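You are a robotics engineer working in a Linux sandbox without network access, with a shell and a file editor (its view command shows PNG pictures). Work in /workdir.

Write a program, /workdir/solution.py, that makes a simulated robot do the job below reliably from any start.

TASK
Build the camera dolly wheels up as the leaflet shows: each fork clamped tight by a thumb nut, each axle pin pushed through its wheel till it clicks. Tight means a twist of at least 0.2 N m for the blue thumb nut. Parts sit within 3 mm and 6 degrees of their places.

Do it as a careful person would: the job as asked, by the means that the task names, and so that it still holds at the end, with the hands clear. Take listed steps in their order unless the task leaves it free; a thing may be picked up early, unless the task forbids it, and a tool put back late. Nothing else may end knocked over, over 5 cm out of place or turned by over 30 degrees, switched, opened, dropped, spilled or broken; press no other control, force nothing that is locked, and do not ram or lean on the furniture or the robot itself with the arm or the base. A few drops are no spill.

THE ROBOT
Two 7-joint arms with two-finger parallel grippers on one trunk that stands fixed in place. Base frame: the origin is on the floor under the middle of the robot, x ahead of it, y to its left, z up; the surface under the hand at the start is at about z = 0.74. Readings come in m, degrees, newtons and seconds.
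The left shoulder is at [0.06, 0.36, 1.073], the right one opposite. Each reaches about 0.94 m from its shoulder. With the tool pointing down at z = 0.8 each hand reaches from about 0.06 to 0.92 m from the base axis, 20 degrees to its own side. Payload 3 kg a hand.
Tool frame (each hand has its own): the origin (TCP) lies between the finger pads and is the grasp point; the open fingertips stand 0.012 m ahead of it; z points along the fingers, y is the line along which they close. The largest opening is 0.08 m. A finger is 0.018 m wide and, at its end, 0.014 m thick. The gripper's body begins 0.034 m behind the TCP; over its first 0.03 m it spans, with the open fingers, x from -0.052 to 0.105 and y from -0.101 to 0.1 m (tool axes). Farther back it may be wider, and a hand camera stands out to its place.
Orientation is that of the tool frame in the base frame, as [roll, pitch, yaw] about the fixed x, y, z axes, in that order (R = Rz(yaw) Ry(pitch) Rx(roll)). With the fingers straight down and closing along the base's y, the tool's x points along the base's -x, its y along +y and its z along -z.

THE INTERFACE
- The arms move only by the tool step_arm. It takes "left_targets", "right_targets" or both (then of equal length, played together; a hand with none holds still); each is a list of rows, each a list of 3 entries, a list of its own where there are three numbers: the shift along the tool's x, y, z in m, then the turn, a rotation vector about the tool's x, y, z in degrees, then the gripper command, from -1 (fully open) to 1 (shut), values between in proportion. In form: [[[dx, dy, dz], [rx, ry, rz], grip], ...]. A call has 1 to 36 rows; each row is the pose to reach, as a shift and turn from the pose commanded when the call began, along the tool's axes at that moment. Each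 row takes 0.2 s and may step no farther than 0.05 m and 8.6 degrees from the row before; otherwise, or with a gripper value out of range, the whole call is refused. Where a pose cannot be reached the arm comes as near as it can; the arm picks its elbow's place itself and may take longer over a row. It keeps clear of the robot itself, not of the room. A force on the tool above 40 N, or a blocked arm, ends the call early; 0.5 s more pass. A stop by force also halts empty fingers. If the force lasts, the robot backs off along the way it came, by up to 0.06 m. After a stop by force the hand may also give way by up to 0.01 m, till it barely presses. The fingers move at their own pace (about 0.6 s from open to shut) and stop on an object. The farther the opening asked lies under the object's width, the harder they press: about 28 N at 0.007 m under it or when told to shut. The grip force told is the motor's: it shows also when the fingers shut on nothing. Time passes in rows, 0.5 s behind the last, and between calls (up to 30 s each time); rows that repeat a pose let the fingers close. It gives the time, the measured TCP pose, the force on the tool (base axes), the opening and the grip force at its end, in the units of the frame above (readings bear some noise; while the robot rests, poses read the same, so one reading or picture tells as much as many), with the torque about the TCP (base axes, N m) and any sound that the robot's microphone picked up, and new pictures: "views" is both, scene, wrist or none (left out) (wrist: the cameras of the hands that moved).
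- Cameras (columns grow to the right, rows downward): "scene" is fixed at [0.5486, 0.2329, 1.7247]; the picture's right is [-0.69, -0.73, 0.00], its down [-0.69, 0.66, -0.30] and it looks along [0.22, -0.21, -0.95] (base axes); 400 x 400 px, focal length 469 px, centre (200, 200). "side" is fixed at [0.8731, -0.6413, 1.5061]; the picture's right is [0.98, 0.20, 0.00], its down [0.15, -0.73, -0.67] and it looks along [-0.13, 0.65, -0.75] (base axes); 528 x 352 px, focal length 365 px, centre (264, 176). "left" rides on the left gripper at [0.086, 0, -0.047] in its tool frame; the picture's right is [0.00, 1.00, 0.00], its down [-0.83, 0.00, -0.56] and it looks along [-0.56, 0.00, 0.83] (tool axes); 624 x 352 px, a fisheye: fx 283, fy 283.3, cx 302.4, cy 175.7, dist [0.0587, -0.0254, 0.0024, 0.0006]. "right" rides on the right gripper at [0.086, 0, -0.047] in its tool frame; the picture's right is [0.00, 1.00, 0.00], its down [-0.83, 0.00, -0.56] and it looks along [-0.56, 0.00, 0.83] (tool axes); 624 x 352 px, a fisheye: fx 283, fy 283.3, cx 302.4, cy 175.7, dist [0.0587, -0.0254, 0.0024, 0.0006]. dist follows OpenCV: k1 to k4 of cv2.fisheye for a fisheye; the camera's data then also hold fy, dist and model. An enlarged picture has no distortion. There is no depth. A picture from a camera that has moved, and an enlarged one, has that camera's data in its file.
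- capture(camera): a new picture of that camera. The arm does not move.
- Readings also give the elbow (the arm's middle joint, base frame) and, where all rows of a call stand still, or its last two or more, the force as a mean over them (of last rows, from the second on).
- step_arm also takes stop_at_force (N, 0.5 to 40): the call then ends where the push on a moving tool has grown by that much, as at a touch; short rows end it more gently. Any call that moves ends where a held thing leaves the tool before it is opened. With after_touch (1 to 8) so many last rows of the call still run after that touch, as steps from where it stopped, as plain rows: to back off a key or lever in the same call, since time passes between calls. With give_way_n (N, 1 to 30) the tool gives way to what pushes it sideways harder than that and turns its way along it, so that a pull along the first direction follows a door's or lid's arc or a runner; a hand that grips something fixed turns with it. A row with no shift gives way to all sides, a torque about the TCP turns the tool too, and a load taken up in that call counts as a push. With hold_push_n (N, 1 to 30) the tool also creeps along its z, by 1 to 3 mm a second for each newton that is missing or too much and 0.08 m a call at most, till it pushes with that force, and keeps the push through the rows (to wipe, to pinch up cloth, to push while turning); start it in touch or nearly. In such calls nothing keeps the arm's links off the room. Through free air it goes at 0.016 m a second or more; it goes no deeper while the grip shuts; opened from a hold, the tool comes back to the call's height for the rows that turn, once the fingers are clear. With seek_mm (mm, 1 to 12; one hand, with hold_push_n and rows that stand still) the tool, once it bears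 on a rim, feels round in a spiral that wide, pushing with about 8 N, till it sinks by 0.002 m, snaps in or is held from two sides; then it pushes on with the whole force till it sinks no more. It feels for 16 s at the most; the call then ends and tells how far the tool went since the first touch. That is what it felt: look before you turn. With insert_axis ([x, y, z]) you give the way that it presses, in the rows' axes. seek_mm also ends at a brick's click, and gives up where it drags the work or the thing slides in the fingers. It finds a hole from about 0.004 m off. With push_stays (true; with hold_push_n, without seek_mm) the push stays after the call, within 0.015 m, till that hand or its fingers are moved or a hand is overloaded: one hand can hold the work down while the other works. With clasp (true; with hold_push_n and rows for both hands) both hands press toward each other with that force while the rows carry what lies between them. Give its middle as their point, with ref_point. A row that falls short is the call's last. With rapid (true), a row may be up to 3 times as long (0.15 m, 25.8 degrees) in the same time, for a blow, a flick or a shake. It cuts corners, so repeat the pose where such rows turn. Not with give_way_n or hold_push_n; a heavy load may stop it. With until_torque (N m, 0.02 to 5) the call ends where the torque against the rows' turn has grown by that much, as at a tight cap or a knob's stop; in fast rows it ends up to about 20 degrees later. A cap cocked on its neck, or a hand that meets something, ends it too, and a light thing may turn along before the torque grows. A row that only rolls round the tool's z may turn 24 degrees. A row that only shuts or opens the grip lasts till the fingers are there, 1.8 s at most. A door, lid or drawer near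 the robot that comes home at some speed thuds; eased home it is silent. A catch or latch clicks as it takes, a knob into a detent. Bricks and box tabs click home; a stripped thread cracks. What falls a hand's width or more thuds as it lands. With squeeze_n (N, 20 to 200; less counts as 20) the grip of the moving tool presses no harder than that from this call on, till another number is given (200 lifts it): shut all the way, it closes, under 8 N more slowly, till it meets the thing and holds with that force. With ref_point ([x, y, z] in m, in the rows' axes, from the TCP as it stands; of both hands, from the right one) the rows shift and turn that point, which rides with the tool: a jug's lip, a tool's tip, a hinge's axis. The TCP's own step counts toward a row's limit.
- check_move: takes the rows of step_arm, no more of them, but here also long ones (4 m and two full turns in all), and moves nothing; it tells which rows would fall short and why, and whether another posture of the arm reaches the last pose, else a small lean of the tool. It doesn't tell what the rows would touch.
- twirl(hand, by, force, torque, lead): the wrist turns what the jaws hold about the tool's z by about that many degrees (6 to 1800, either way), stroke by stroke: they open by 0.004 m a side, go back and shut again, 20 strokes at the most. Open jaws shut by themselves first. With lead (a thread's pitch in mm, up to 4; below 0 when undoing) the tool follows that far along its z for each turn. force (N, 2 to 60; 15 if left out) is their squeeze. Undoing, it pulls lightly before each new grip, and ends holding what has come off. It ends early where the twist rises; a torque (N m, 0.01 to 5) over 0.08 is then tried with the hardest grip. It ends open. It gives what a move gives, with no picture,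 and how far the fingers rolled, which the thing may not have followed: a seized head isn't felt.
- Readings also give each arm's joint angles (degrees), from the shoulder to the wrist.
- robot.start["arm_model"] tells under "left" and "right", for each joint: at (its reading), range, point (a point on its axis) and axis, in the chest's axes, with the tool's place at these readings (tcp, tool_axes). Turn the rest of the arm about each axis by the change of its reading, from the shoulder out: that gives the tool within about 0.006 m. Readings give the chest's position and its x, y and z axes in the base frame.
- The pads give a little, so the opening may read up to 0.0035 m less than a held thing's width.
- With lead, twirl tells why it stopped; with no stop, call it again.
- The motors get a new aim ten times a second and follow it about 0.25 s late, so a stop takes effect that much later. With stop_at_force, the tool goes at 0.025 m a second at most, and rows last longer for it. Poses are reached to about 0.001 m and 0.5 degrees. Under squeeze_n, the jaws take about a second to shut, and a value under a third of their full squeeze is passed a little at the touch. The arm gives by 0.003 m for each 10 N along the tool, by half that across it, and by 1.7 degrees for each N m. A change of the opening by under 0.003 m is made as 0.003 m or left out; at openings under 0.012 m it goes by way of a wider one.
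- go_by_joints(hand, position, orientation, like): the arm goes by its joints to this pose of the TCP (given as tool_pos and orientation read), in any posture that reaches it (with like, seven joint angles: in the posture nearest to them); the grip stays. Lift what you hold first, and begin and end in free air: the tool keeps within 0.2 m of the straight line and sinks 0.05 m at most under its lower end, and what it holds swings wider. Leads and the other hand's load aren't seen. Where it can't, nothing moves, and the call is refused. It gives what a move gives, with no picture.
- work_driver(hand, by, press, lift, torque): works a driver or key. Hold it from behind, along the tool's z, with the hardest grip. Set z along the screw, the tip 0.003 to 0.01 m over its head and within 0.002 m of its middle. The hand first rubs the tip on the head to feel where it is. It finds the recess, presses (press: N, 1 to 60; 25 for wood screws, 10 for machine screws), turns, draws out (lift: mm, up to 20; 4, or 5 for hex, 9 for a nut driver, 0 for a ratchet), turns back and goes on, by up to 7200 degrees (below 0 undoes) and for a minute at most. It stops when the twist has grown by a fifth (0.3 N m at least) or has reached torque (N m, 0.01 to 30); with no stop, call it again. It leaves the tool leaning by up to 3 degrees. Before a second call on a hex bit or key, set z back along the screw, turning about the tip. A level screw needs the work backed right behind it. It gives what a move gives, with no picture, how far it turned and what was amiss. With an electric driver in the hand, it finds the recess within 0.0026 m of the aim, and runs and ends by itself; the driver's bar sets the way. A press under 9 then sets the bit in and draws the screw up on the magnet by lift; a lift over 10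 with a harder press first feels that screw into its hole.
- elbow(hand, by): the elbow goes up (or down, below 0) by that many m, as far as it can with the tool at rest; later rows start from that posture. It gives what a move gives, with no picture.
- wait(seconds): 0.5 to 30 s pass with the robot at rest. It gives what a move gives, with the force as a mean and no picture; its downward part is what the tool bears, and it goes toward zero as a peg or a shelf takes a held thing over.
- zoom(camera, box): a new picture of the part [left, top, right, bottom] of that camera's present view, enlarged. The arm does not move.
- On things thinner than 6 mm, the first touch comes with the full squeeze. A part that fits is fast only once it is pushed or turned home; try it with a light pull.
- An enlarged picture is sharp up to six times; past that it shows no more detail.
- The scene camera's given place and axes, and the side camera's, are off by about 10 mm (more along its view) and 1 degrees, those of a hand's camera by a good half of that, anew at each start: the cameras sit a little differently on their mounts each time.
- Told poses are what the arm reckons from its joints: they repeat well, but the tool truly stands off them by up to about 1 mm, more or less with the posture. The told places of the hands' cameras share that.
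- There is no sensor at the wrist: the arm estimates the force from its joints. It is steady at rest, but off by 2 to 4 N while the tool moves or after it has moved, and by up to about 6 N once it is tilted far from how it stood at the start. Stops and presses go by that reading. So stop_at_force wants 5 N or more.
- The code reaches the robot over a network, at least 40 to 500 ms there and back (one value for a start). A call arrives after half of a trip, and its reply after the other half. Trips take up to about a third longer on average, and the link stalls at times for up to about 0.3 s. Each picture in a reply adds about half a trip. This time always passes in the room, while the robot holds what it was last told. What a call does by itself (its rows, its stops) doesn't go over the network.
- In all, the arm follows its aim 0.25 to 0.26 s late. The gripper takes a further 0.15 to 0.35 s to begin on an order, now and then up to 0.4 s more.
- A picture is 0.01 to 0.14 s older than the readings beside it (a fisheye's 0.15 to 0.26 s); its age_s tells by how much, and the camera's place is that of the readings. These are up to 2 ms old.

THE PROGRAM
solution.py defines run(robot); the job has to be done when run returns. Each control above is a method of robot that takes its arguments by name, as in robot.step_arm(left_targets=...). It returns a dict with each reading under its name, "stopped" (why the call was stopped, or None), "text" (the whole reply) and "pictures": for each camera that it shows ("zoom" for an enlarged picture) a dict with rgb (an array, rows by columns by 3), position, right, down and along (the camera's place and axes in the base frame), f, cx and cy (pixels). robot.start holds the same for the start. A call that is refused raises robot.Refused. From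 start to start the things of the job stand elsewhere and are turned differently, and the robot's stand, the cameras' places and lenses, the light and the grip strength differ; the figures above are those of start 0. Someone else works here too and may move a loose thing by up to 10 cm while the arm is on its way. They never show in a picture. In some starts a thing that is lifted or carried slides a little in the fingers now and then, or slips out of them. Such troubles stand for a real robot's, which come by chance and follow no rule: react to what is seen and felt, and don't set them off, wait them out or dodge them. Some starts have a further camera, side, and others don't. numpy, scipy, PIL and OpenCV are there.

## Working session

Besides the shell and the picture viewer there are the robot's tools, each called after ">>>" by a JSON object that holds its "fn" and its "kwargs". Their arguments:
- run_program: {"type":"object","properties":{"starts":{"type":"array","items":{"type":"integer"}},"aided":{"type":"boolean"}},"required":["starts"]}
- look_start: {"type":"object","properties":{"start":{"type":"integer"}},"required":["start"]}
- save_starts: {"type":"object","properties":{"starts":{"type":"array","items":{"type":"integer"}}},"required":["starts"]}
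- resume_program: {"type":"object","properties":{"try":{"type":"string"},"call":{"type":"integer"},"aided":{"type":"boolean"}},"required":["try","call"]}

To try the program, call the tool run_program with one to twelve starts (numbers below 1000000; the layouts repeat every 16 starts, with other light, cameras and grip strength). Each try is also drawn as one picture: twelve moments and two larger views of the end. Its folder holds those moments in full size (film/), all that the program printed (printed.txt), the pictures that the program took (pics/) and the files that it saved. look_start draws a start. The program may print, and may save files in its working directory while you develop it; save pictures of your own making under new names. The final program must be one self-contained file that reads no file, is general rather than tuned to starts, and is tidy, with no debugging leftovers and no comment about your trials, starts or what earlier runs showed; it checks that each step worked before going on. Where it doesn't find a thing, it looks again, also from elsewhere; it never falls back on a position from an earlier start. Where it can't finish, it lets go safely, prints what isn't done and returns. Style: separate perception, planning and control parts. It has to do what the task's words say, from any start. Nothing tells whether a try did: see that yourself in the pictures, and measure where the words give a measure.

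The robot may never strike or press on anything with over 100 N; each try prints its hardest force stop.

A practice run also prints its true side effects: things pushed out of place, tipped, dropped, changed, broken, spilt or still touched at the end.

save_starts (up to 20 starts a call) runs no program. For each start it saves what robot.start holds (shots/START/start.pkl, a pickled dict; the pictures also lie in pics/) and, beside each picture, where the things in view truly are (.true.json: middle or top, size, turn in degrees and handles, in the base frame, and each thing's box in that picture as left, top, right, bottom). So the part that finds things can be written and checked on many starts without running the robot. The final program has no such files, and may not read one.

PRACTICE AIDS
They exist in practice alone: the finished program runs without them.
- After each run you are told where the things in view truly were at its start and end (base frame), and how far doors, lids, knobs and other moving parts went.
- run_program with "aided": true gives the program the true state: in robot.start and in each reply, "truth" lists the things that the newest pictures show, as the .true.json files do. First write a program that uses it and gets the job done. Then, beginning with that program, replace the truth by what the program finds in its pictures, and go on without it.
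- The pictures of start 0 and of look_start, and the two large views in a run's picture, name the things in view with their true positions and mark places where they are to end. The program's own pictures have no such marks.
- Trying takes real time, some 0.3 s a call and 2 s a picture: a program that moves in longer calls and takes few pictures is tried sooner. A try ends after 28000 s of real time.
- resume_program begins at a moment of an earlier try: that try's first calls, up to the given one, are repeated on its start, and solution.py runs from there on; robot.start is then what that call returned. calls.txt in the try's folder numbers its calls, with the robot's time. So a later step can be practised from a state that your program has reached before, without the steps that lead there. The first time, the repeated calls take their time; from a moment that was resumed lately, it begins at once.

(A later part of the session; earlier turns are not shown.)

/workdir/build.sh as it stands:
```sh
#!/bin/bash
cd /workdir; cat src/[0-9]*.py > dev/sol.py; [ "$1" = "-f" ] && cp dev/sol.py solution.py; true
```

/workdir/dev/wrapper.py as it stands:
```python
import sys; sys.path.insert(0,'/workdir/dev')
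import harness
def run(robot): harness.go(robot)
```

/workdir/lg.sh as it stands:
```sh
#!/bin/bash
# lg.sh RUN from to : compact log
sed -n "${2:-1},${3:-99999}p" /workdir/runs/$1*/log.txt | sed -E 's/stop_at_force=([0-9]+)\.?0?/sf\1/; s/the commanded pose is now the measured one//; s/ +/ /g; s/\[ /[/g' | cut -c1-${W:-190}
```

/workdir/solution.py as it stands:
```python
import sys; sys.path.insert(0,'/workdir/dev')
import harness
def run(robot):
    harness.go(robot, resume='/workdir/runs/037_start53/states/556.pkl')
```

```bash
cd /workdir; W=170 ./lg.sh 039_start53 1 50; grep -n -B14 "swung" runs/039_start53/log.txt | sed -E 's/ +/ /g' | cut -c1-170
```

```text
 0.0 #556 == build
 0.0 #556 ==== advance [3, 3, 3, 3] deck [684.2 -63. ] 99.5
 0.0 #556 == search pin 
1176.4 #557 l 10 [595.1 46.1 915.3] hd-65/5 F [-0.1 2. -1.3] Tz 0.07 w80.1/0 j7 -31.9 
1176.4 #558 detect_stray p1 pin 5.7s 0.50[602.4 57.5 755.5]/99/t0 0.57[599.8 59.8 769.4]/98/t10 0.38[604.2 55.4 743.6]/97/t5
1185.9 #559 l 14 [563.9 35.6 910.2] hd30/0 F [0.4 2.5 -0.6] Tz -0.01 w80.1/0 j7 58.1 
1185.9 #560 detect_stray p2 pin 7.4s 0.62[668.3 145.3 755.5]/92/t0 0.44[610.7 70.4 755.5]/110/t0 0.57[672.1 148.6 751.5]/93/t1 0.51[602.2 85.8 761. ]/-144/t50 0.50[650.7 
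1185.9 #560 -> search True
1185.9 #560 ==== advance [3, 3, 3, 3] deck [684.2 -63. ] 99.5
1185.9 #560 == finish_pin left near left
1195.1 #561 l 4 [596.1 7.9 843.3] hd9/0 F [-0.2 1.4 0.1] Tz 0.08 w80.1/0 j7 37.9 
1195.1 #562 relocate p3 fork 0.66 [-0. 2.3 0.1 -0. -0. 1.1] at [614.5 -24. 748.1] 100.6 
1195.1 #562 along_its_way p3 pin 0.83 [24.5 -0.8 -5.7 -0.1 13. -1.3]
1195.1 #562 == level_pin left near left [24.5 -0.8 -5.7 -0.1 13. -1.3]
1200.7 #563 l 14 [593.3 93. 838.9] hd-81/13 F [0. 1.6 -0.2] Tz 0.0 w28.5/0 j7 -61.5 
1201.8 #564 l 2 [595. 85.6 806. ] hd-81/13 F [1.2 1.4 0.2] Tz 0.1 w28.5/0 j7 -60.1 
1204.2 #565 l 9 sf8 [596.6 78.5 778.6] hd-81/13 F [-0.6 0.1 -0.8] Tz 0.2 w28.5/0 j7 -59.5 
1205.4 #566 l 2 [595.9 78.5 778.5] hd-81/13 F [-2.5 0.1 -1.4] Tz 0.07 w14.4/40 j7 -59.5 
1206.8 #567 l 4 [595.6 77.7 786.6] hd-80/0 F [-1.8 2.1 0. ] Tz -0.21 w14.4/40 j7 -47.7 
1208.1 #568 l 4 sf15 [595.9 76. 786.6] hd-79/0 F [-0.2 1.8 -0.2] Tz 0.03 w14.4/40 j7 -47.0 TOUCH3 
1209.3 #569 l 2 [596. 75.9 786.5] hd-79/0 F [0.1 1.5 0.2] Tz 0.05 w24.6/0 j7 -47.1 
1210.7 #570 l 4 [596.3 76. 826.2] hd-79/0 F [-0.5 1.5 -0.1] Tz -0.01 w24.6/0 j7 -47.5 
1213.9 #571 l 13 [622.9 13. 843.2] hd-169/1 F [1. 2. -0.1] Tz 0.04 w24.6/0 j7 -125.1 
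1213.9 #572 relocate p4 fork 0.72 [-0.4 -0.9 0. -0. 0. 0.5] at [615.5 -24.3 748. ] 101.1 
1213.9 #572 along_its_way p4 pin 0.83 [24.7 -0.5 -7.9 -0.3 15.2 -1.7]
1213.9 #572 == level_pin left near left [24.7 -0.5 -7.9 -0.3 15.2 -1.7]
1219.6 #573 l 14 [593.4 95.1 835.9] hd-81/15 F [0.8 1.7 0.5] Tz 0.1 w27.6/0 j7 -67.9 
1220.7 #574 l 2 [594.3 86.4 802.9] hd-81/15 F [-0.1 0.9 -0.4] Tz 0.1 w27.6/0 j7 -67.8 
1222.9 #575 l 8 sf8 [596.2 78.8 776.3] hd-80/15 F [0.5 1.2 0.2] Tz 0.05 w27.6/0 j7 -66.7 
1224.3 #576 l 2 [596.1 78.8 776.3] hd-80/15 F [0.3 0.8 0.3] Tz 0.04 w14.4/40 j7 -66.7 
1225.9 #577 l 5 [595.3 77.5 786.4] hd-79/0 F [0.8 1.8 -1. ] Tz 0.02 w14.4/40 j7 -49.8 
1227.3 #578 l 4 sf15 [596.6 68.8 786.1] hd-78/0 F [-0.7 5.7 2.3] Tz 0.06 w14.4/40 j7 -48.6 
1229.2 #579 l 2 [596.6 68.9 786.1] hd-78/0 F [0.7 1.7 0.3] Tz 0.04 w24.6/0 j7 -48.6 
1230.6 #580 l 4 [597.1 67.2 826.7] hd-78/0 F [-0.7 1.9 -1. ] Tz -0.06 w24.6/0 j7 -48.5 
1233.8 #581 l 13 [623.3 12.7 843. ] hd-169/0 F [1.5 1.1 -0.1] Tz 0.07 w24.6/0 j7 -126.6 
1233.8 #582 relocate p5 fork 0.73 [-0.7 0.2 0.1 -0. -0. -0.1] at [615.5 -25. 748.1] 101.0 
1233.8 #582 along_its_way p5 pin 0.80 [15.9 -0.5 -0.6 -0. 0.5 -0.3]
1233.8 #582 == squeeze_pin left near left 15.9
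1236.2 #583 l 2 [623.3 12.7 843.1] hd-169/0 F [1.4 1.2 -0.1] Tz 0.07 w80.1/0 j7 -126.5 
1237.4 #584 l 3 [602. 46. 820.5] hd-169/0 F [0.4 0.8 -1.1] Tz -0.03 w80.1/0 j7 -127.9 
1239.6 #585 l 8 sf8 [601.6 45.6 796.3] hd-169/0 F [0.3 1.5 -0.4] Tz 0.0 w80.1/0 j7 -126.4 
1246.8 #586 l 9 [602.6 40.8 796.3] hd-169/1 F [-0.9 7.1 0.3] Tz 0.09 w47.1/40 j7 -125.7 heard: snap
1247.8 #587 l 2 [602.6 40.7 796.3] hd-169/1 F [-1. 7.4 1.3] Tz 0.13 w47.1/40 j7 -125.7 
1249.5 #588 l 2 [602.7 40.8 796.4] hd-169/1 F [0.8 2. -0.2] Tz 0.04 w57.0/0 j7 -125.7 
1250.9 #589 l 4 [603.1 37.2 836.5] hd-169/0 F [-0.3 1.6 -1. ] Tz 0.12 w57.0/0 j7 -126.9 
1251.9 #590 l 2 [622.5 12.7 843.4] hd-169/0 F [-1.2 2.5 -0.1] Tz 0.06 w57.0/0 j7 -127.0 
1251.9 #591 relocate p6 fork 0.51 [3.5 1.8 0.1 -0. 0. -1.9] at [613. -21.9 748.1] 99.2 
1251.9 #591 along_its_way p6 pin 0.75 [-0.2 0.1 -0.1 -0. -0.3 0.4]
1251.9 #591 ==== advance [4, 3, 3, 3] deck [680.2 -61.7] 99.2
1251.9 #591 == mount left pin [670.4 162. 751.2] far left
49-1251.9 #591 ==== advance [4, 3, 3, 3] deck [680.2 -61.7] 99.2
50-1251.9 #591 == mount left pin [670.4 162. 751.2] far left
51-1251.9 #591 == seize left pin [670.4 162. 751.2] 
52-1257.3 #592 l 16 [675. 147. 819.] hd-79/20 F [ 0.7 2.8 -0.8] Tz 0.22 w28.2/0 j7 -46.3 
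53-1257.3 #593 relocate p7 pin 0.62 [ 0.3 -2.1 -4.3 -2.8 3.8 -9.5] at [671.9 164.1 747.2] 91.1 col1
54-1259.3 #594 l 3 [671.4 163.1 782.6] hd-89/16 F [-0.1 2. -0.8] Tz 0.1 w28.2/0 j7 -56.2 
55-1261.5 #595 l 8 stop_at_force=8.0 [671.8 171.3 755.8] hd-89/16 F [1. 2.4 0.4] Tz 0.16 w28.2/0 j7 -55.8 
56-1262.9 #596 l 2 [671.8 171.3 755.8] hd-89/16 F [1. 2.3 0.4] Tz 0.18 w14.4/41 j7 -55.8 
57-1264.3 #597 l 4 [671.7 171.3 787.9] hd-89/16 F [ 0.2 1.3 -0.5] Tz 0.02 w14.4/40 j7 -56.5 
58-1264.3 #597 == place_pin left far left
59-1264.3 #597 == bring left far left
60-1266.7 #598 l 9 [724.8 41. 835.1] hd-81/0 F [-0.1 3. -1.5] Tz 0.07 w14.4/40 j7 -53.8 
61-1266.7 #599 held_pose p8 pin 0.87 [-0.4 0.6 0.5 -0. 16.5 -0.4] at [725.8 31.3 829.3] 98.8 col1
62-1266.7 #599 relocate p8 fork 0.70 [ 1.2 -1.9 0.1 -0. -0. 0.7] at [733.2 -1.2 748.1] 99.9 
63:1266.7 #599 !! bring the pin has swung in the fingers
```

```bash
cd /workdir; ./build.sh; cp dev/wrapper.py solution.py; cd dev; timeout 500 python3 dry.py 0 5 2>&1 | tail -5
```

```text
    PULL left near left [-144.    0.] c34 -> [680. -29.]/90 hit 0 rack 0 ex [-128, -155, -25, -47] 
    fRf(r15) fLf(r15) nLn(r21) nLf(r15) nRn(r25) nRf(r25) wRn(r7,l5) wRf(r17,l12) wLn(r7,l7) wLf(r17,l17) pLn(r5) pLf(r5) pRn(r5) pRf(r5)
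5 5s fLn(r23) fRn(r23) 
    PULL left near left [-108.  -60.] c42 -> [679. -41.]/104 hit 0 rack 0 ex [-121, -153, -38, -36] 
    fLf(r16) fRf(r3) nRn(r25) nRf(r25) nLn(r18) nLf(r25) wLn(r7,l12) wLf(r17,l15) wRn(r8) wRf(r18,l7) pRn(r5) pLn(r6) pLf(r5) pRf(r5)
```

>>> {"fn": "run_program", "kwargs": {"starts": [63,64,65,66,67,68,69,70,71,72,73,74]}}

```text
start 63: the program ran to its end; ended at 1266 s after 653 calls; force stops 0; side effects: none; picture: runs/040_start63/film.png
truly, at the start (base frame, m): dolly deck middle [0.774, -0.007, 0.75], turned -82.0 degrees; wheel fork middle [0.628, 0.014, 0.761], turned 88.0 degrees; dolly wheel middle [0.892, 0.294, 0.771], turned -165.0 degrees; wheel fork middle [0.63, 0.167, 0.761], turned 92.0 degrees; dolly wheel middle [0.904, 0.246, 0.771], turned -165.0 degrees; wheel fork middle [0.614, -0.087, 0.761], turned -93.0 degrees; dolly wheel middle [0.852, -0.24, 0.771], turned -161.0 degrees; wheel fork middle [0.631, -0.228, 0.761], turned -71.0 degrees; dolly wheel middle [0.869, -0.287, 0.771], turned -161.0 degrees; blue thumb nut middle [0.62, 0.294, 0.748], turned -82.0 degrees; axle pin middle [0.791, 0.247, 0.756], turned -137.0 degrees; blue thumb nut middle [0.72, 0.192, 0.748], turned -111.0 degrees; axle pin middle [0.831, 0.257, 0.756], turned -137.0 degrees; blue thumb nut middle [0.631, -0.368, 0.748], turned -70.0 degrees; axle pin middle [0.758, -0.304, 0.756], turned -132.0 degrees; blue thumb nut middle [0.663, -0.309, 0.748], turned -54.0 degrees
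truly, at the end (base frame, m): dolly deck middle [0.671, -0.018, 0.75], turned -109.0 degrees; wheel fork middle [0.64, 0.076, 0.769], turned -110.0 degrees; dolly wheel middle [0.648, 0.101, 0.78], turned 163.0 degrees; wheel fork middle [0.753, 0.036, 0.769], turned -112.0 degrees; dolly wheel middle [0.762, 0.062, 0.78], turned 161.0 degrees; wheel fork middle [0.588, -0.071, 0.769], turned 72.0 degrees; dolly wheel middle [0.58, -0.096, 0.78], turned -19.0 degrees; wheel fork middle [0.701, -0.111, 0.769], turned 72.0 degrees; dolly wheel middle [0.692, -0.137, 0.78], turned -20.0 degrees; blue thumb nut middle [0.631, 0.05, 0.761], turned -117.0 degrees; axle pin middle [0.65, 0.108, 0.78], turned 67.0 degrees; blue thumb nut middle [0.744, 0.01, 0.761], turned -75.0 degrees; axle pin middle [0.764, 0.068, 0.781], turned -32.0 degrees; blue thumb nut middle [0.597, -0.045, 0.761], turned 61.0 degrees; axle pin middle [0.69, -0.142, 0.78], turned 160.0 degrees; blue thumb nut middle [0.711, -0.085, 0.761], turned 76.0 degrees

start 64: the program ran to its end; ended at 1232 s after 616 calls; force stops 0; side effects: none; picture: runs/040_start64/film.png
truly, at the start (base frame, m): dolly deck middle [0.801, -0.048, 0.75], turned -111.0 degrees; wheel fork middle [0.615, 0.03, 0.761], turned 96.0 degrees; dolly wheel middle [0.864, 0.289, 0.771], turned -153.0 degrees; wheel fork middle [0.62, 0.159, 0.761], turned 80.0 degrees; dolly wheel middle [0.886, 0.244, 0.771], turned -153.0 degrees; wheel fork middle [0.605, -0.089, 0.761], turned -111.0 degrees; dolly wheel middle [0.858, -0.281, 0.771], turned -153.0 degrees; wheel fork middle [0.624, -0.21, 0.761], turned -105.0 degrees; dolly wheel middle [0.881, -0.325, 0.771], turned -153.0 degrees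; blue thumb nut middle [0.699, 0.16, 0.748], turned -117.0 degrees; axle pin middle [0.775, 0.221, 0.756], turned -125.0 degrees; blue thumb nut middle [0.687, 0.239, 0.748], turned -118.0 degrees; axle pin middle [0.813, 0.24, 0.756], turned -125.0 degrees; blue thumb nut middle [0.653, -0.375, 0.748], turned -97.0 degrees; axle pin middle [0.774, -0.358, 0.756], turned -124.0 degrees; blue thumb nut middle [0.666, -0.293, 0.748], turned -106.0 degrees
truly, at the end (base frame, m): dolly deck middle [0.679, -0.049, 0.75], turned -87.0 degrees; wheel fork middle [0.615, 0.027, 0.769], turned -86.0 degrees; dolly wheel middle [0.615, 0.053, 0.78], turned -178.0 degrees; wheel fork middle [0.735, 0.032, 0.769], turned -88.0 degrees; dolly wheel middle [0.734, 0.059, 0.78], turned -176.0 degrees; wheel fork middle [0.623, -0.129, 0.769], turned 95.0 degrees; dolly wheel middle [0.624, -0.157, 0.78], turned 2.0 degrees; wheel fork middle [0.743, -0.124, 0.769], turned 94.0 degrees; dolly wheel middle [0.744, -0.15, 0.78], turned -4.0 degrees; blue thumb nut middle [0.737, 0.004, 0.761], turned -87.0 degrees; axle pin middle [0.614, 0.06, 0.78], turned -179.0 degrees; blue thumb nut middle [0.617, -0.001, 0.761], turned -129.0 degrees; axle pin middle [0.733, 0.065, 0.78], turned 7.0 degrees; blue thumb nut middle [0.621, -0.101, 0.761], turned 77.0 degrees; axle pin middle [0.624, -0.162, 0.78], turned -9.0 degrees; blue thumb nut middle [0.741, -0.096, 0.761], turned 48.0 degrees
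Looking again: a wheel is no longer where it was.

start 65: the program ran to its end; ended at 1094 s after 406 calls; force stops 0; side effects: none; picture: runs/040_start65/film.png
truly, at the start (base frame, m): dolly deck middle [0.766, -0.017, 0.75], turned -87.0 degrees; wheel fork middle [0.597, 0.013, 0.761], turned 92.0 degrees; dolly wheel middle [0.833, 0.288, 0.771], turned -172.0 degrees; wheel fork middle [0.622, 0.127, 0.761], turned 79.0 degrees; dolly wheel middle [0.839, 0.238, 0.771], turned -172.0 degrees; wheel fork middle [0.593, -0.106, 0.761], turned -89.0 degrees; dolly wheel middle [0.909, -0.292, 0.771], turned -180.0 degrees; wheel fork middle [0.628, -0.216, 0.761], turned -78.0 degrees; dolly wheel middle [0.91, -0.342, 0.771], turned -180.0 degrees; blue thumb nut middle [0.594, 0.209, 0.748], turned -120.0 degrees; axle pin middle [0.727, 0.254, 0.756], turned -145.0 degrees; blue thumb nut middle [0.661, 0.28, 0.748], turned -76.0 degrees; axle pin middle [0.768, 0.259, 0.756], turned -145.0 degrees; blue thumb nut middle [0.701, -0.388, 0.748], turned -98.0 degrees; axle pin middle [0.8, -0.324, 0.756], turned -150.0 degrees; blue thumb nut middle [0.733, -0.283, 0.748], turned -68.0 degrees
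truly, at the end (base frame, m): dolly deck middle [0.703, -0.06, 0.75], turned -76.0 degrees; wheel fork middle [0.626, 0.002, 0.769], turned -77.0 degrees; dolly wheel middle [0.833, 0.288, 0.771], turned -172.0 degrees; wheel fork middle [0.742, 0.03, 0.769], turned -78.0 degrees; dolly wheel middle [0.839, 0.238, 0.771], turned -172.0 degrees; wheel fork middle [0.663, -0.15, 0.769], turned 103.0 degrees; dolly wheel middle [0.909, -0.292, 0.771], turned -180.0 degrees; wheel fork middle [0.78, -0.122, 0.769], turned -76.0 degrees; dolly wheel middle [0.91, -0.342, 0.771], turned -180.0 degrees; blue thumb nut middle [0.633, -0.026, 0.761], turned -93.0 degrees; axle pin middle [0.727, 0.254, 0.756], turned -145.0 degrees; blue thumb nut middle [0.749, 0.002, 0.761], turned -83.0 degrees; axle pin middle [0.768, 0.259, 0.756], turned -145.0 degrees; blue thumb nut middle [0.656, -0.123, 0.761], turned 78.0 degrees; axle pin middle [0.8, -0.324, 0.756], turned -150.0 degrees; blue thumb nut middle [0.733, -0.283, 0.748], turned -68.0 degrees
Looking again: a nut is no longer where it was.
Looking again: no nut can be grasped.
Looking again: no nut can be grasped.
Looking again: no nut can be grasped.
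Looking again: no nut can be grasped.
Looking again: no nut can be grasped.
Looking again: no nut can be grasped.
Looking again: no nut can be grasped.
Looking again: no nut can be grasped.
Looking again: no nut can be grasped.
Looking again: no nut can be grasped.
Looking again: no nut can be grasped.
Looking again: no nut can be grasped.
Looking again: no nut can be grasped.
Looking again: no nut can be grasped.
Looking again: no nut can be grasped.
Looking again: no nut can be grasped.
Not done at the near left site: wheel, pin.
Not done at the near right site: wheel, pin.
Not done at the far left site: wheel, pin.
Not done at the far right site: nut, wheel, pin.

start 66: the program ran to its end; ended at 1785 s after 791 calls; force stops 0; side effects: none; picture: runs/040_start66/film.png
truly, at the start (base frame, m): dolly deck middle [0.782, -0.02, 0.75], turned -89.0 degrees; wheel fork middle [0.604, 0.043, 0.761], turned 98.0 degrees; dolly wheel middle [0.864, 0.267, 0.771], turned 172.0 degrees; wheel fork middle [0.618, 0.153, 0.761], turned 85.0 degrees; dolly wheel middle [0.856, 0.218, 0.771], turned 172.0 degrees; wheel fork middle [0.646, -0.065, 0.761], turned -78.0 degrees; dolly wheel middle [0.922, -0.283, 0.771], turned 177.0 degrees; wheel fork middle [0.645, -0.219, 0.761], turned -82.0 degrees; dolly wheel middle [0.921, -0.333, 0.771], turned 177.0 degrees; blue thumb nut middle [0.606, 0.244, 0.748], turned -93.0 degrees; axle pin middle [0.752, 0.263, 0.756], turned -160.0 degrees; blue thumb nut middle [0.676, 0.159, 0.748], turned -80.0 degrees; axle pin middle [0.794, 0.256, 0.756], turned -160.0 degrees; blue thumb nut middle [0.68, -0.345, 0.748], turned -91.0 degrees; axle pin middle [0.811, -0.308, 0.756], turned -153.0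 degrees; blue thumb nut middle [0.606, -0.303, 0.748], turned -119.0 degrees
truly, at the end (base frame, m): dolly deck middle [0.699, -0.015, 0.75], turned -82.0 degrees; wheel fork middle [0.628, 0.053, 0.769], turned -82.0 degrees; dolly wheel middle [0.742, 0.098, 0.78], turned 12.0 degrees; wheel fork middle [0.746, 0.071, 0.769], turned -82.0 degrees; dolly wheel middle [0.623, 0.079, 0.78], turned 10.0 degrees; wheel fork middle [0.651, -0.101, 0.769], turned 99.0 degrees; dolly wheel middle [0.774, -0.109, 0.78], turned -172.0 degrees; wheel fork middle [0.77, -0.083, 0.769], turned 101.0 degrees; dolly wheel middle [0.656, -0.127, 0.78], turned -171.0 degrees; blue thumb nut middle [0.632, 0.025, 0.761], turned -89.0 degrees; axle pin middle [0.622, 0.086, 0.78], turned -170.0 degrees; blue thumb nut middle [0.751, 0.043, 0.761], turned -80.0 degrees; axle pin middle [0.741, 0.104, 0.781], turned -170.0 degrees; blue thumb nut middle [0.647, -0.073, 0.761], turned 71.0 degrees; axle pin middle [0.657, -0.133, 0.78], turned -176.0 degrees; blue thumb nut middle [0.766, -0.056, 0.761], turned 43.0 degrees
Looking again: a wheel slipped from the fingers.
Looking again: a wheel slipped from the fingers.
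Looking again: a wheel slipped from the fingers.
Looking again: the fingers missed a pin.
Looking again: the fingers missed a pin.
Looking again: the fingers missed a pin.

start 67: the program ran to its end; ended at 1447 s after 742 calls; force stops 0; side effects: none; picture: runs/040_start67/film.png
truly, at the start (base frame, m): dolly deck middle [0.787, -0.02, 0.75], turned -76.0 degrees; wheel fork middle [0.604, 0.033, 0.761], turned 88.0 degrees; dolly wheel middle [0.919, 0.227, 0.771], turned 168.0 degrees; wheel fork middle [0.618, 0.162, 0.761], turned 98.0 degrees; dolly wheel middle [0.908, 0.178, 0.771], turned 168.0 degrees; wheel fork middle [0.615, -0.099, 0.761], turned -80.0 degrees; dolly wheel middle [0.857, -0.303, 0.771], turned 159.0 degrees; wheel fork middle [0.632, -0.208, 0.761], turned -88.0 degrees; dolly wheel middle [0.839, -0.35, 0.771], turned 159.0 degrees; blue thumb nut middle [0.721, 0.287, 0.748], turned -72.0 degrees; axle pin middle [0.807, 0.231, 0.756], turned -164.0 degrees; blue thumb nut middle [0.697, 0.16, 0.748], turned -85.0 degrees; axle pin middle [0.848, 0.221, 0.756], turned -164.0 degrees; blue thumb nut middle [0.635, -0.362, 0.748], turned -98.0 degrees; axle pin middle [0.744, -0.291, 0.756], turned -172.0 degrees; blue thumb nut middle [0.605, -0.289, 0.748], turned -120.0 degrees
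truly, at the end (base frame, m): dolly deck middle [0.673, -0.024, 0.75], turned -100.0 degrees; wheel fork middle [0.627, 0.063, 0.769], turned -100.0 degrees; dolly wheel middle [0.63, 0.089, 0.78], turned 172.0 degrees; wheel fork middle [0.745, 0.043, 0.769], turned -101.0 degrees; dolly wheel middle [0.749, 0.069, 0.78], turned 172.0 degrees; wheel fork middle [0.601, -0.09, 0.769], turned 80.0 degrees; dolly wheel middle [0.714, -0.137, 0.78], turned -10.0 degrees; wheel fork middle [0.719, -0.111, 0.769], turned 82.0 degrees; dolly wheel middle [0.597, -0.116, 0.78], turned -9.0 degrees; blue thumb nut middle [0.622, 0.035, 0.761], turned -98.0 degrees; axle pin middle [0.631, 0.096, 0.78], turned 172.0 degrees; blue thumb nut middle [0.74, 0.015, 0.761], turned -21.0 degrees; axle pin middle [0.75, 0.076, 0.781], turned -10.0 degrees; blue thumb nut middle [0.605, -0.063, 0.761], turned 53.0 degrees; axle pin middle [0.596, -0.123, 0.78], turned -8.0 degrees; blue thumb nut middle [0.723, -0.084, 0.761], turned 21.0 degrees

start 68: the program ran to its end; ended at 1550 s after 649 calls; force stops 0; side effects: none; picture: runs/040_start68/film.png
truly, at the start (base frame, m): dolly deck middle [0.809, -0.071, 0.75], turned -94.0 degrees; wheel fork middle [0.634, 0.027, 0.761], turned 82.0 degrees; dolly wheel middle [0.848, 0.251, 0.771], turned -165.0 degrees; wheel fork middle [0.649, 0.143, 0.761], turned 63.0 degrees; dolly wheel middle [0.859, 0.202, 0.771], turned -165.0 degrees; wheel fork middle [0.67, -0.088, 0.761], turned -95.0 degrees; dolly wheel middle [0.875, -0.299, 0.771], turned 177.0 degrees; wheel fork middle [0.641, -0.207, 0.761], turned -117.0 degrees; dolly wheel middle [0.873, -0.349, 0.771], turned 177.0 degrees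; blue thumb nut middle [0.644, 0.291, 0.748], turned -64.0 degrees; axle pin middle [0.746, 0.204, 0.756], turned -137.0 degrees; blue thumb nut middle [0.627, 0.227, 0.748], turned -77.0 degrees; axle pin middle [0.787, 0.214, 0.756], turned -137.0 degrees; blue thumb nut middle [0.708, -0.395, 0.748], turned -97.0 degrees; axle pin middle [0.764, -0.324, 0.756], turned -153.0 degrees; blue thumb nut middle [0.704, -0.302, 0.748], turned -101.0 degrees
truly, at the end (base frame, m): dolly deck middle [0.7, -0.019, 0.75], turned -84.0 degrees; wheel fork middle [0.633, 0.053, 0.769], turned -84.0 degrees; dolly wheel middle [0.629, 0.079, 0.78], turned 7.0 degrees; wheel fork middle [0.752, 0.065, 0.769], turned -85.0 degrees; dolly wheel middle [0.749, 0.091, 0.78], turned 7.0 degrees; wheel fork middle [0.649, -0.103, 0.769], turned 96.0 degrees; dolly wheel middle [0.772, -0.117, 0.78], turned -1.0 degrees; wheel fork middle [0.768, -0.091, 0.769], turned 96.0 degrees; dolly wheel middle [0.652, -0.129, 0.78], turned 7.0 degrees; blue thumb nut middle [0.755, 0.037, 0.761], turned -75.0 degrees; axle pin middle [0.629, 0.086, 0.78], turned -174.0 degrees; blue thumb nut middle [0.636, 0.025, 0.761], turned -77.0 degrees; axle pin middle [0.748, 0.098, 0.78], turned 9.0 degrees; blue thumb nut middle [0.646, -0.075, 0.761], turned 72.0 degrees; axle pin middle [0.772, -0.124, 0.781], turned -148.0 degrees; blue thumb nut middle [0.765, -0.063, 0.761], turned 63.0 degrees

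start 69: the program ran to its end; ended at 1694 s after 683 calls; force stops 0; side effects: none; picture: runs/040_start69/film.png
truly, at the start (base frame, m): dolly deck middle [0.77, -0.005, 0.75], turned -97.0 degrees; wheel fork middle [0.608, 0.018, 0.761], turned 86.0 degrees; dolly wheel middle [0.886, 0.231, 0.771], turned 161.0 degrees; wheel fork middle [0.618, 0.142, 0.761], turned 83.0 degrees; dolly wheel middle [0.869, 0.185, 0.771], turned 161.0 degrees; wheel fork middle [0.62, -0.109, 0.761], turned -89.0 degrees; dolly wheel middle [0.829, -0.205, 0.771], turned -142.0 degrees; wheel fork middle [0.662, -0.229, 0.761], turned -100.0 degrees; dolly wheel middle [0.861, -0.244, 0.771], turned -142.0 degrees; blue thumb nut middle [0.61, 0.235, 0.748], turned -117.0 degrees; axle pin middle [0.775, 0.249, 0.756], turned -171.0 degrees; blue thumb nut middle [0.658, 0.263, 0.748], turned -100.0 degrees; axle pin middle [0.815, 0.234, 0.756], turned -171.0 degrees; blue thumb nut middle [0.721, -0.4, 0.748], turned -63.0 degrees; axle pin middle [0.762, -0.296, 0.756], turned -113.0 degrees; blue thumb nut middle [0.672, -0.303, 0.748], turned -91.0 degrees
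truly, at the end (base frame, m): dolly deck middle [0.685, -0.035, 0.75], turned -79.0 degrees; wheel fork middle [0.611, 0.031, 0.769], turned -79.0 degrees; dolly wheel middle [0.724, 0.079, 0.78], turned 19.0 degrees; wheel fork middle [0.729, 0.054, 0.769], turned -78.0 degrees; dolly wheel middle [0.605, 0.056, 0.78], turned -168.0 degrees; wheel fork middle [0.641, -0.123, 0.769], turned 102.0 degrees; dolly wheel middle [0.645, -0.149, 0.78], turned 10.0 degrees; wheel fork middle [0.759, -0.1, 0.769], turned 103.0 degrees; dolly wheel middle [0.764, -0.126, 0.78], turned -169.0 degrees; blue thumb nut middle [0.616, 0.003, 0.761], turned -108.0 degrees; axle pin middle [0.604, 0.063, 0.78], turned 12.0 degrees; blue thumb nut middle [0.734, 0.026, 0.761], turned -105.0 degrees; axle pin middle [0.723, 0.086, 0.781], turned 4.0 degrees; blue thumb nut middle [0.635, -0.095, 0.761], turned 121.0 degrees; axle pin middle [0.647, -0.155, 0.78], turned 16.0 degrees; blue thumb nut middle [0.753, -0.072, 0.761], turned 74.0 degrees
Looking again: a nut slipped from the fingers.
Looking again: a pin slipped from the fingers.

start 70: the program ran to its end; ended at 1268 s after 648 calls; force stops 0; side effects: none; picture: runs/040_start70/film.png
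truly, at the start (base frame, m): dolly deck middle [0.819, -0.032, 0.75], turned -62.0 degrees; wheel fork middle [0.641, 0.022, 0.761], turned 90.0 degrees; dolly wheel middle [0.855, 0.286, 0.771], turned -166.0 degrees; wheel fork middle [0.596, 0.153, 0.761], turned 89.0 degrees; dolly wheel middle [0.865, 0.238, 0.771], turned -166.0 degrees; wheel fork middle [0.625, -0.087, 0.761], turned -91.0 degrees; dolly wheel middle [0.843, -0.269, 0.771], turned -174.0 degrees; wheel fork middle [0.61, -0.204, 0.761], turned -75.0 degrees; dolly wheel middle [0.849, -0.318, 0.771], turned -174.0 degrees; blue thumb nut middle [0.615, 0.284, 0.748], turned -92.0 degrees; axle pin middle [0.752, 0.241, 0.756], turned -138.0 degrees; blue thumb nut middle [0.685, 0.192, 0.748], turned -87.0 degrees; axle pin middle [0.793, 0.25, 0.756], turned -138.0 degrees; blue thumb nut middle [0.623, -0.306, 0.748], turned -108.0 degrees; axle pin middle [0.737, -0.31, 0.756], turned -145.0 degrees; blue thumb nut middle [0.672, -0.343, 0.748], turned -96.0 degrees
truly, at the end (base frame, m): dolly deck middle [0.673, 0.014, 0.75], turned -87.0 degrees; wheel fork middle [0.609, 0.09, 0.769], turned -88.0 degrees; dolly wheel middle [0.607, 0.117, 0.78], turned 4.0 degrees; wheel fork middle [0.73, 0.096, 0.769], turned -88.0 degrees; dolly wheel middle [0.728, 0.122, 0.78], turned -178.0 degrees; wheel fork middle [0.617, -0.066, 0.769], turned 94.0 degrees; dolly wheel middle [0.738, -0.087, 0.78], turned 2.0 degrees; wheel fork middle [0.737, -0.061, 0.769], turned 93.0 degrees; dolly wheel middle [0.618, -0.093, 0.78], turned 3.0 degrees; blue thumb nut middle [0.611, 0.062, 0.761], turned -103.0 degrees; axle pin middle [0.607, 0.123, 0.78], turned -176.0 degrees; blue thumb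 nut middle [0.731, 0.067, 0.761], turned -94.0 degrees; axle pin middle [0.728, 0.128, 0.781], turned -24.0 degrees; blue thumb nut middle [0.735, -0.033, 0.761], turned 44.0 degrees; axle pin middle [0.618, -0.099, 0.78], turned 15.0 degrees; blue thumb nut middle [0.615, -0.038, 0.761], turned 67.0 degrees

start 71: the program ran to its end; ended at 1086 s after 581 calls; force stops 0; side effects: none; picture: runs/040_start71/film.png
truly, at the start (base frame, m): dolly deck middle [0.788, -0.024, 0.75], turned -94.0 degrees; wheel fork middle [0.638, 0.032, 0.761], turned 82.0 degrees; dolly wheel middle [0.924, 0.215, 0.771], turned 158.0 degrees; wheel fork middle [0.627, 0.138, 0.761], turned 107.0 degrees; dolly wheel middle [0.904, 0.169, 0.771], turned 158.0 degrees; wheel fork middle [0.645, -0.09, 0.761], turned -100.0 degrees; dolly wheel middle [0.858, -0.251, 0.771], turned 169.0 degrees; wheel fork middle [0.59, -0.212, 0.761], turned -89.0 degrees; dolly wheel middle [0.85, -0.3, 0.771], turned 169.0 degrees; blue thumb nut middle [0.734, 0.16, 0.748], turned -111.0 degrees; axle pin middle [0.814, 0.239, 0.756], turned -174.0 degrees; blue thumb nut middle [0.635, 0.241, 0.748], turned -52.0 degrees; axle pin middle [0.853, 0.222, 0.756], turned -174.0 degrees; blue thumb nut middle [0.666, -0.201, 0.748], turned -102.0 degrees; axle pin middle [0.745, -0.261, 0.756], turned -161.0 degrees; blue thumb nut middle [0.638, -0.287, 0.748], turned -80.0 degrees
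truly, at the end (base frame, m): dolly deck middle [0.688, -0.046, 0.75], turned -88.0 degrees; wheel fork middle [0.625, 0.03, 0.769], turned -88.0 degrees; dolly wheel middle [0.745, 0.061, 0.78], turned -180.0 degrees; wheel fork middle [0.746, 0.034, 0.769], turned -86.0 degrees; dolly wheel middle [0.625, 0.057, 0.78], turned -178.0 degrees; wheel fork middle [0.63, -0.126, 0.769], turned 91.0 degrees; dolly wheel middle [0.751, -0.149, 0.78], turned 2.0 degrees; wheel fork middle [0.75, -0.123, 0.769], turned 91.0 degrees; dolly wheel middle [0.632, -0.154, 0.78], turned 3.0 degrees; blue thumb nut middle [0.746, 0.005, 0.761], turned -48.0 degrees; axle pin middle [0.624, 0.063, 0.78], turned 170.0 degrees; blue thumb nut middle [0.626, 0.002, 0.761], turned -71.0 degrees; axle pin middle [0.745, 0.067, 0.781], turned -2.0 degrees; blue thumb nut middle [0.749, -0.095, 0.761], turned -18.0 degrees; axle pin middle [0.632, -0.159, 0.78], turned 5.0 degrees; blue thumb nut middle [0.629, -0.098, 0.761], turned 57.0 degrees

start 72: the program ran to its end; ended at 2021 s after 794 calls; force stops 0; side effects: none; picture: runs/040_start72/film.png
truly, at the start (base frame, m): dolly deck middle [0.805, 0.005, 0.75], turned -109.0 degrees; wheel fork middle [0.598, 0.026, 0.761], turned 98.0 degrees; dolly wheel middle [0.861, 0.26, 0.771], turned 150.0 degrees; wheel fork middle [0.632, 0.141, 0.761], turned 107.0 degrees; dolly wheel middle [0.835, 0.217, 0.771], turned 150.0 degrees; wheel fork middle [0.62, -0.105, 0.761], turned -80.0 degrees; dolly wheel middle [0.84, -0.258, 0.771], turned 176.0 degrees; wheel fork middle [0.613, -0.212, 0.761], turned -85.0 degrees; dolly wheel middle [0.838, -0.308, 0.771], turned 176.0 degrees; blue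 thumb nut middle [0.615, 0.249, 0.748], turned -115.0 degrees; axle pin middle [0.756, 0.299, 0.756], turned 178.0 degrees; blue thumb nut middle [0.664, 0.267, 0.748], turned -84.0 degrees; axle pin middle [0.791, 0.277, 0.756], turned 178.0 degrees; blue thumb nut middle [0.622, -0.296, 0.748], turned -99.0 degrees; axle pin middle [0.729, -0.28, 0.756], turned -154.0 degrees; blue thumb nut middle [0.755, -0.196, 0.748], turned -93.0 degrees
truly, at the end (base frame, m): dolly deck middle [0.686, -0.031, 0.75], turned -91.0 degrees; wheel fork middle [0.627, 0.049, 0.769], turned -89.0 degrees; dolly wheel middle [0.747, 0.073, 0.78], turned -1.0 degrees; wheel fork middle [0.747, 0.047, 0.769], turned -92.0 degrees; dolly wheel middle [0.628, 0.075, 0.78], turned -2.0 degrees; wheel fork middle [0.625, -0.108, 0.769], turned 89.0 degrees; dolly wheel middle [0.745, -0.136, 0.78], turned 0.0 degrees; wheel fork middle [0.745, -0.109, 0.769], turned 90.0 degrees; dolly wheel middle [0.626, -0.134, 0.78], turned 1.0 degrees; blue thumb nut middle [0.627, 0.02, 0.761], turned -126.0 degrees; axle pin middle [0.628, 0.082, 0.78], turned 173.0 degrees; blue thumb nut middle [0.747, 0.018, 0.761], turned -93.0 degrees; axle pin middle [0.747, 0.08, 0.78], turned 4.0 degrees; blue thumb nut middle [0.625, -0.08, 0.761], turned 131.0 degrees; axle pin middle [0.626, -0.141, 0.78], turned 0.0 degrees; blue thumb nut middle [0.745, -0.082, 0.761], turned 133.0 degrees
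Looking again: a fork is no longer where it was.
Looking again: the nut does not sit in the fingers.
Looking again: a pin cannot be grasped as it lies.
Looking again: the fingers missed a pin.
Looking again: a pin is no longer where it was.

start 73: the program ran to its end; ended at 853 s after 171 calls; force stops 0; side effects: none; picture: runs/040_start73/film.png
truly, at the start (base frame, m): dolly deck middle [0.792, 0.001, 0.75], turned -73.0 degrees; wheel fork middle [0.624, 0.044, 0.761], turned 91.0 degrees; dolly wheel middle [0.85, 0.281, 0.771], turned -178.0 degrees; wheel fork middle [0.593, 0.165, 0.761], turned 97.0 degrees; dolly wheel middle [0.851, 0.231, 0.771], turned -178.0 degrees; wheel fork middle [0.591, -0.104, 0.761], turned -86.0 degrees; dolly wheel middle [0.858, -0.273, 0.771], turned 147.0 degrees; wheel fork middle [0.666, -0.229, 0.761], turned -90.0 degrees; dolly wheel middle [0.832, -0.316, 0.771], turned 147.0 degrees; blue thumb nut middle [0.591, 0.26, 0.748], turned -87.0 degrees; axle pin middle [0.74, 0.257, 0.756], turned -150.0 degrees; blue thumb nut middle [0.679, 0.295, 0.748], turned -85.0 degrees; axle pin middle [0.782, 0.258, 0.756], turned -150.0 degrees; blue thumb nut middle [0.664, -0.353, 0.748], turned -65.0 degrees; axle pin middle [0.75, -0.24, 0.756], turned 177.0 degrees; blue thumb nut middle [0.59, -0.266, 0.748], turned -83.0 degrees
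truly, at the end (base frame, m): dolly deck middle [0.678, -0.052, 0.75], turned -92.0 degrees; wheel fork middle [0.616, -0.129, 0.769], turned -96.0 degrees; dolly wheel middle [0.85, 0.281, 0.771], turned -178.0 degrees; wheel fork middle [0.741, 0.024, 0.769], turned 91.0 degrees; dolly wheel middle [0.851, 0.231, 0.771], turned -178.0 degrees; wheel fork middle [0.621, 0.028, 0.769], turned 91.0 degrees; dolly wheel middle [0.858, -0.273, 0.771], turned 147.0 degrees; wheel fork middle [0.666, -0.229, 0.761], turned -90.0 degrees; dolly wheel middle [0.832, -0.316, 0.771], turned 147.0 degrees; blue thumb nut middle [0.591, 0.26, 0.748], turned -87.0 degrees; axle pin middle [0.74, 0.257, 0.756], turned -150.0 degrees; blue thumb nut middle [0.679, 0.295, 0.748], turned -85.0 degrees; axle pin middle [0.782, 0.258, 0.756], turned -150.0 degrees; blue thumb nut middle [0.664, -0.353, 0.748], turned -65.0 degrees; axle pin middle [0.75, -0.24, 0.756], turned 177.0 degrees; blue thumb nut middle [0.59, -0.266, 0.748], turned -83.0 degrees
Looking again: a fork is no longer where it was.
Looking again: a fork is no longer where it was.
Looking again: no fork can be grasped.
Looking again: no fork can be grasped.
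Looking again: no fork can be grasped.
Looking again: no fork can be grasped.
Looking again: no fork can be grasped.
Looking again: no fork can be grasped.
Looking again: no fork can be grasped.
Looking again: no fork can be grasped.
Looking again: no fork can be grasped.
Looking again: no fork can be grasped.
Looking again: no fork can be grasped.
Looking again: no fork can be grasped.
Looking again: no fork can be grasped.
Looking again: no fork can be grasped.
Not done at the near left site: nut, wheel, pin.
Not done at the near right site: nut, wheel, pin.
Not done at the far left site: nut, wheel, pin.
Not done at the far right site: fork, nut, wheel, pin.

start 74: the program ran to its end; ended at 1389 s after 646 calls; force stops 0; side effects: none; picture: runs/040_start74/film.png
truly, at the start (base frame, m): dolly deck middle [0.785, -0.067, 0.75], turned -86.0 degrees; wheel fork middle [0.692, 0.14, 0.761], turned 93.0 degrees; dolly wheel middle [0.913, 0.19, 0.771], turned 167.0 degrees; wheel fork middle [0.599, 0.146, 0.761], turned 105.0 degrees; dolly wheel middle [0.9, 0.141, 0.771], turned 167.0 degrees; wheel fork middle [0.625, -0.093, 0.761], turned -79.0 degrees; dolly wheel middle [0.86, -0.306, 0.771], turned 168.0 degrees; wheel fork middle [0.612, -0.228, 0.761], turned -83.0 degrees; dolly wheel middle [0.85, -0.355, 0.771], turned 168.0 degrees; blue thumb nut middle [0.717, 0.229, 0.748], turned -69.0 degrees; axle pin middle [0.801, 0.196, 0.756], turned -166.0 degrees; blue thumb nut middle [0.796, 0.317, 0.748], turned -57.0 degrees; axle pin middle [0.841, 0.186, 0.756], turned -166.0 degrees; blue thumb nut middle [0.639, -0.366, 0.748], turned -102.0 degrees; axle pin middle [0.746, -0.312, 0.756], turned -163.0 degrees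; blue thumb nut middle [0.658, -0.309, 0.748], turned -110.0 degrees
truly, at the end (base frame, m): dolly deck middle [0.686, -0.091, 0.75], turned -70.0 degrees; wheel fork middle [0.717, 0.003, 0.769], turned -69.0 degrees; dolly wheel middle [0.593, -0.013, 0.78], turned -159.0 degrees; wheel fork middle [0.769, -0.144, 0.769], turned 110.0 degrees; dolly wheel middle [0.708, 0.028, 0.78], turned -162.0 degrees; wheel fork middle [0.656, -0.184, 0.769], turned 110.0 degrees; dolly wheel middle [0.779, -0.169, 0.78], turned 20.0 degrees; wheel fork middle [0.603, -0.038, 0.769], turned -70.0 degrees; dolly wheel middle [0.666, -0.209, 0.78], turned 21.0 degrees; blue thumb nut middle [0.726, -0.024, 0.761], turned -60.0 degrees; axle pin middle [0.591, -0.007, 0.78], turned -162.0 degrees; blue thumb nut middle [0.613, -0.064, 0.761], turned -47.0 degrees; axle pin middle [0.706, 0.034, 0.781], turned 6.0 degrees; blue thumb nut middle [0.647, -0.158, 0.761], turned 66.0 degrees; axle pin middle [0.781, -0.175, 0.78], turned -160.0 degrees; blue thumb nut middle [0.76, -0.118, 0.761], turned 21.0 degrees
```

```bash
cd /workdir; ls; ls runs | tail -20; cat lg.sh; wc -l src/*.py
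```

```text
__pycache__
build.sh
dev
lay.py
lg.sh
m1.png
m2.png
mont.py
o1.txt
o2.txt
pics
runs
shots
solution.py
src
src_v1
start0
037_start57
037_start58
037_start59
037_start60
037_start61
037_start62
038_start53
039_start53
040_start63
040_start64
040_start65
040_start66
040_start67
040_start68
040_start69
040_start70
040_start71
040_start72
040_start73
040_start74
#!/bin/bash
# lg.sh RUN from to : compact log
sed -n "${2:-1},${3:-99999}p" /workdir/runs/$1*/log.txt | sed -E 's/stop_at_force=([0-9]+)\.?0?/sf\1/; s/the commanded pose is now the measured one//; s/ +/ /g; s/\[ /[/g' | cut -c1-${W:-190}
  106 src/00_head.py
  256 src/10_shapes.py
  195 src/20_vision.py
  203 src/25_find.py
  172 src/30_planning.py
  194 src/32_grasps.py
   97 src/35_drag.py
  139 src/40_control.py
  227 src/50_lookout.py
  389 src/60_job.py
 1978 total
```

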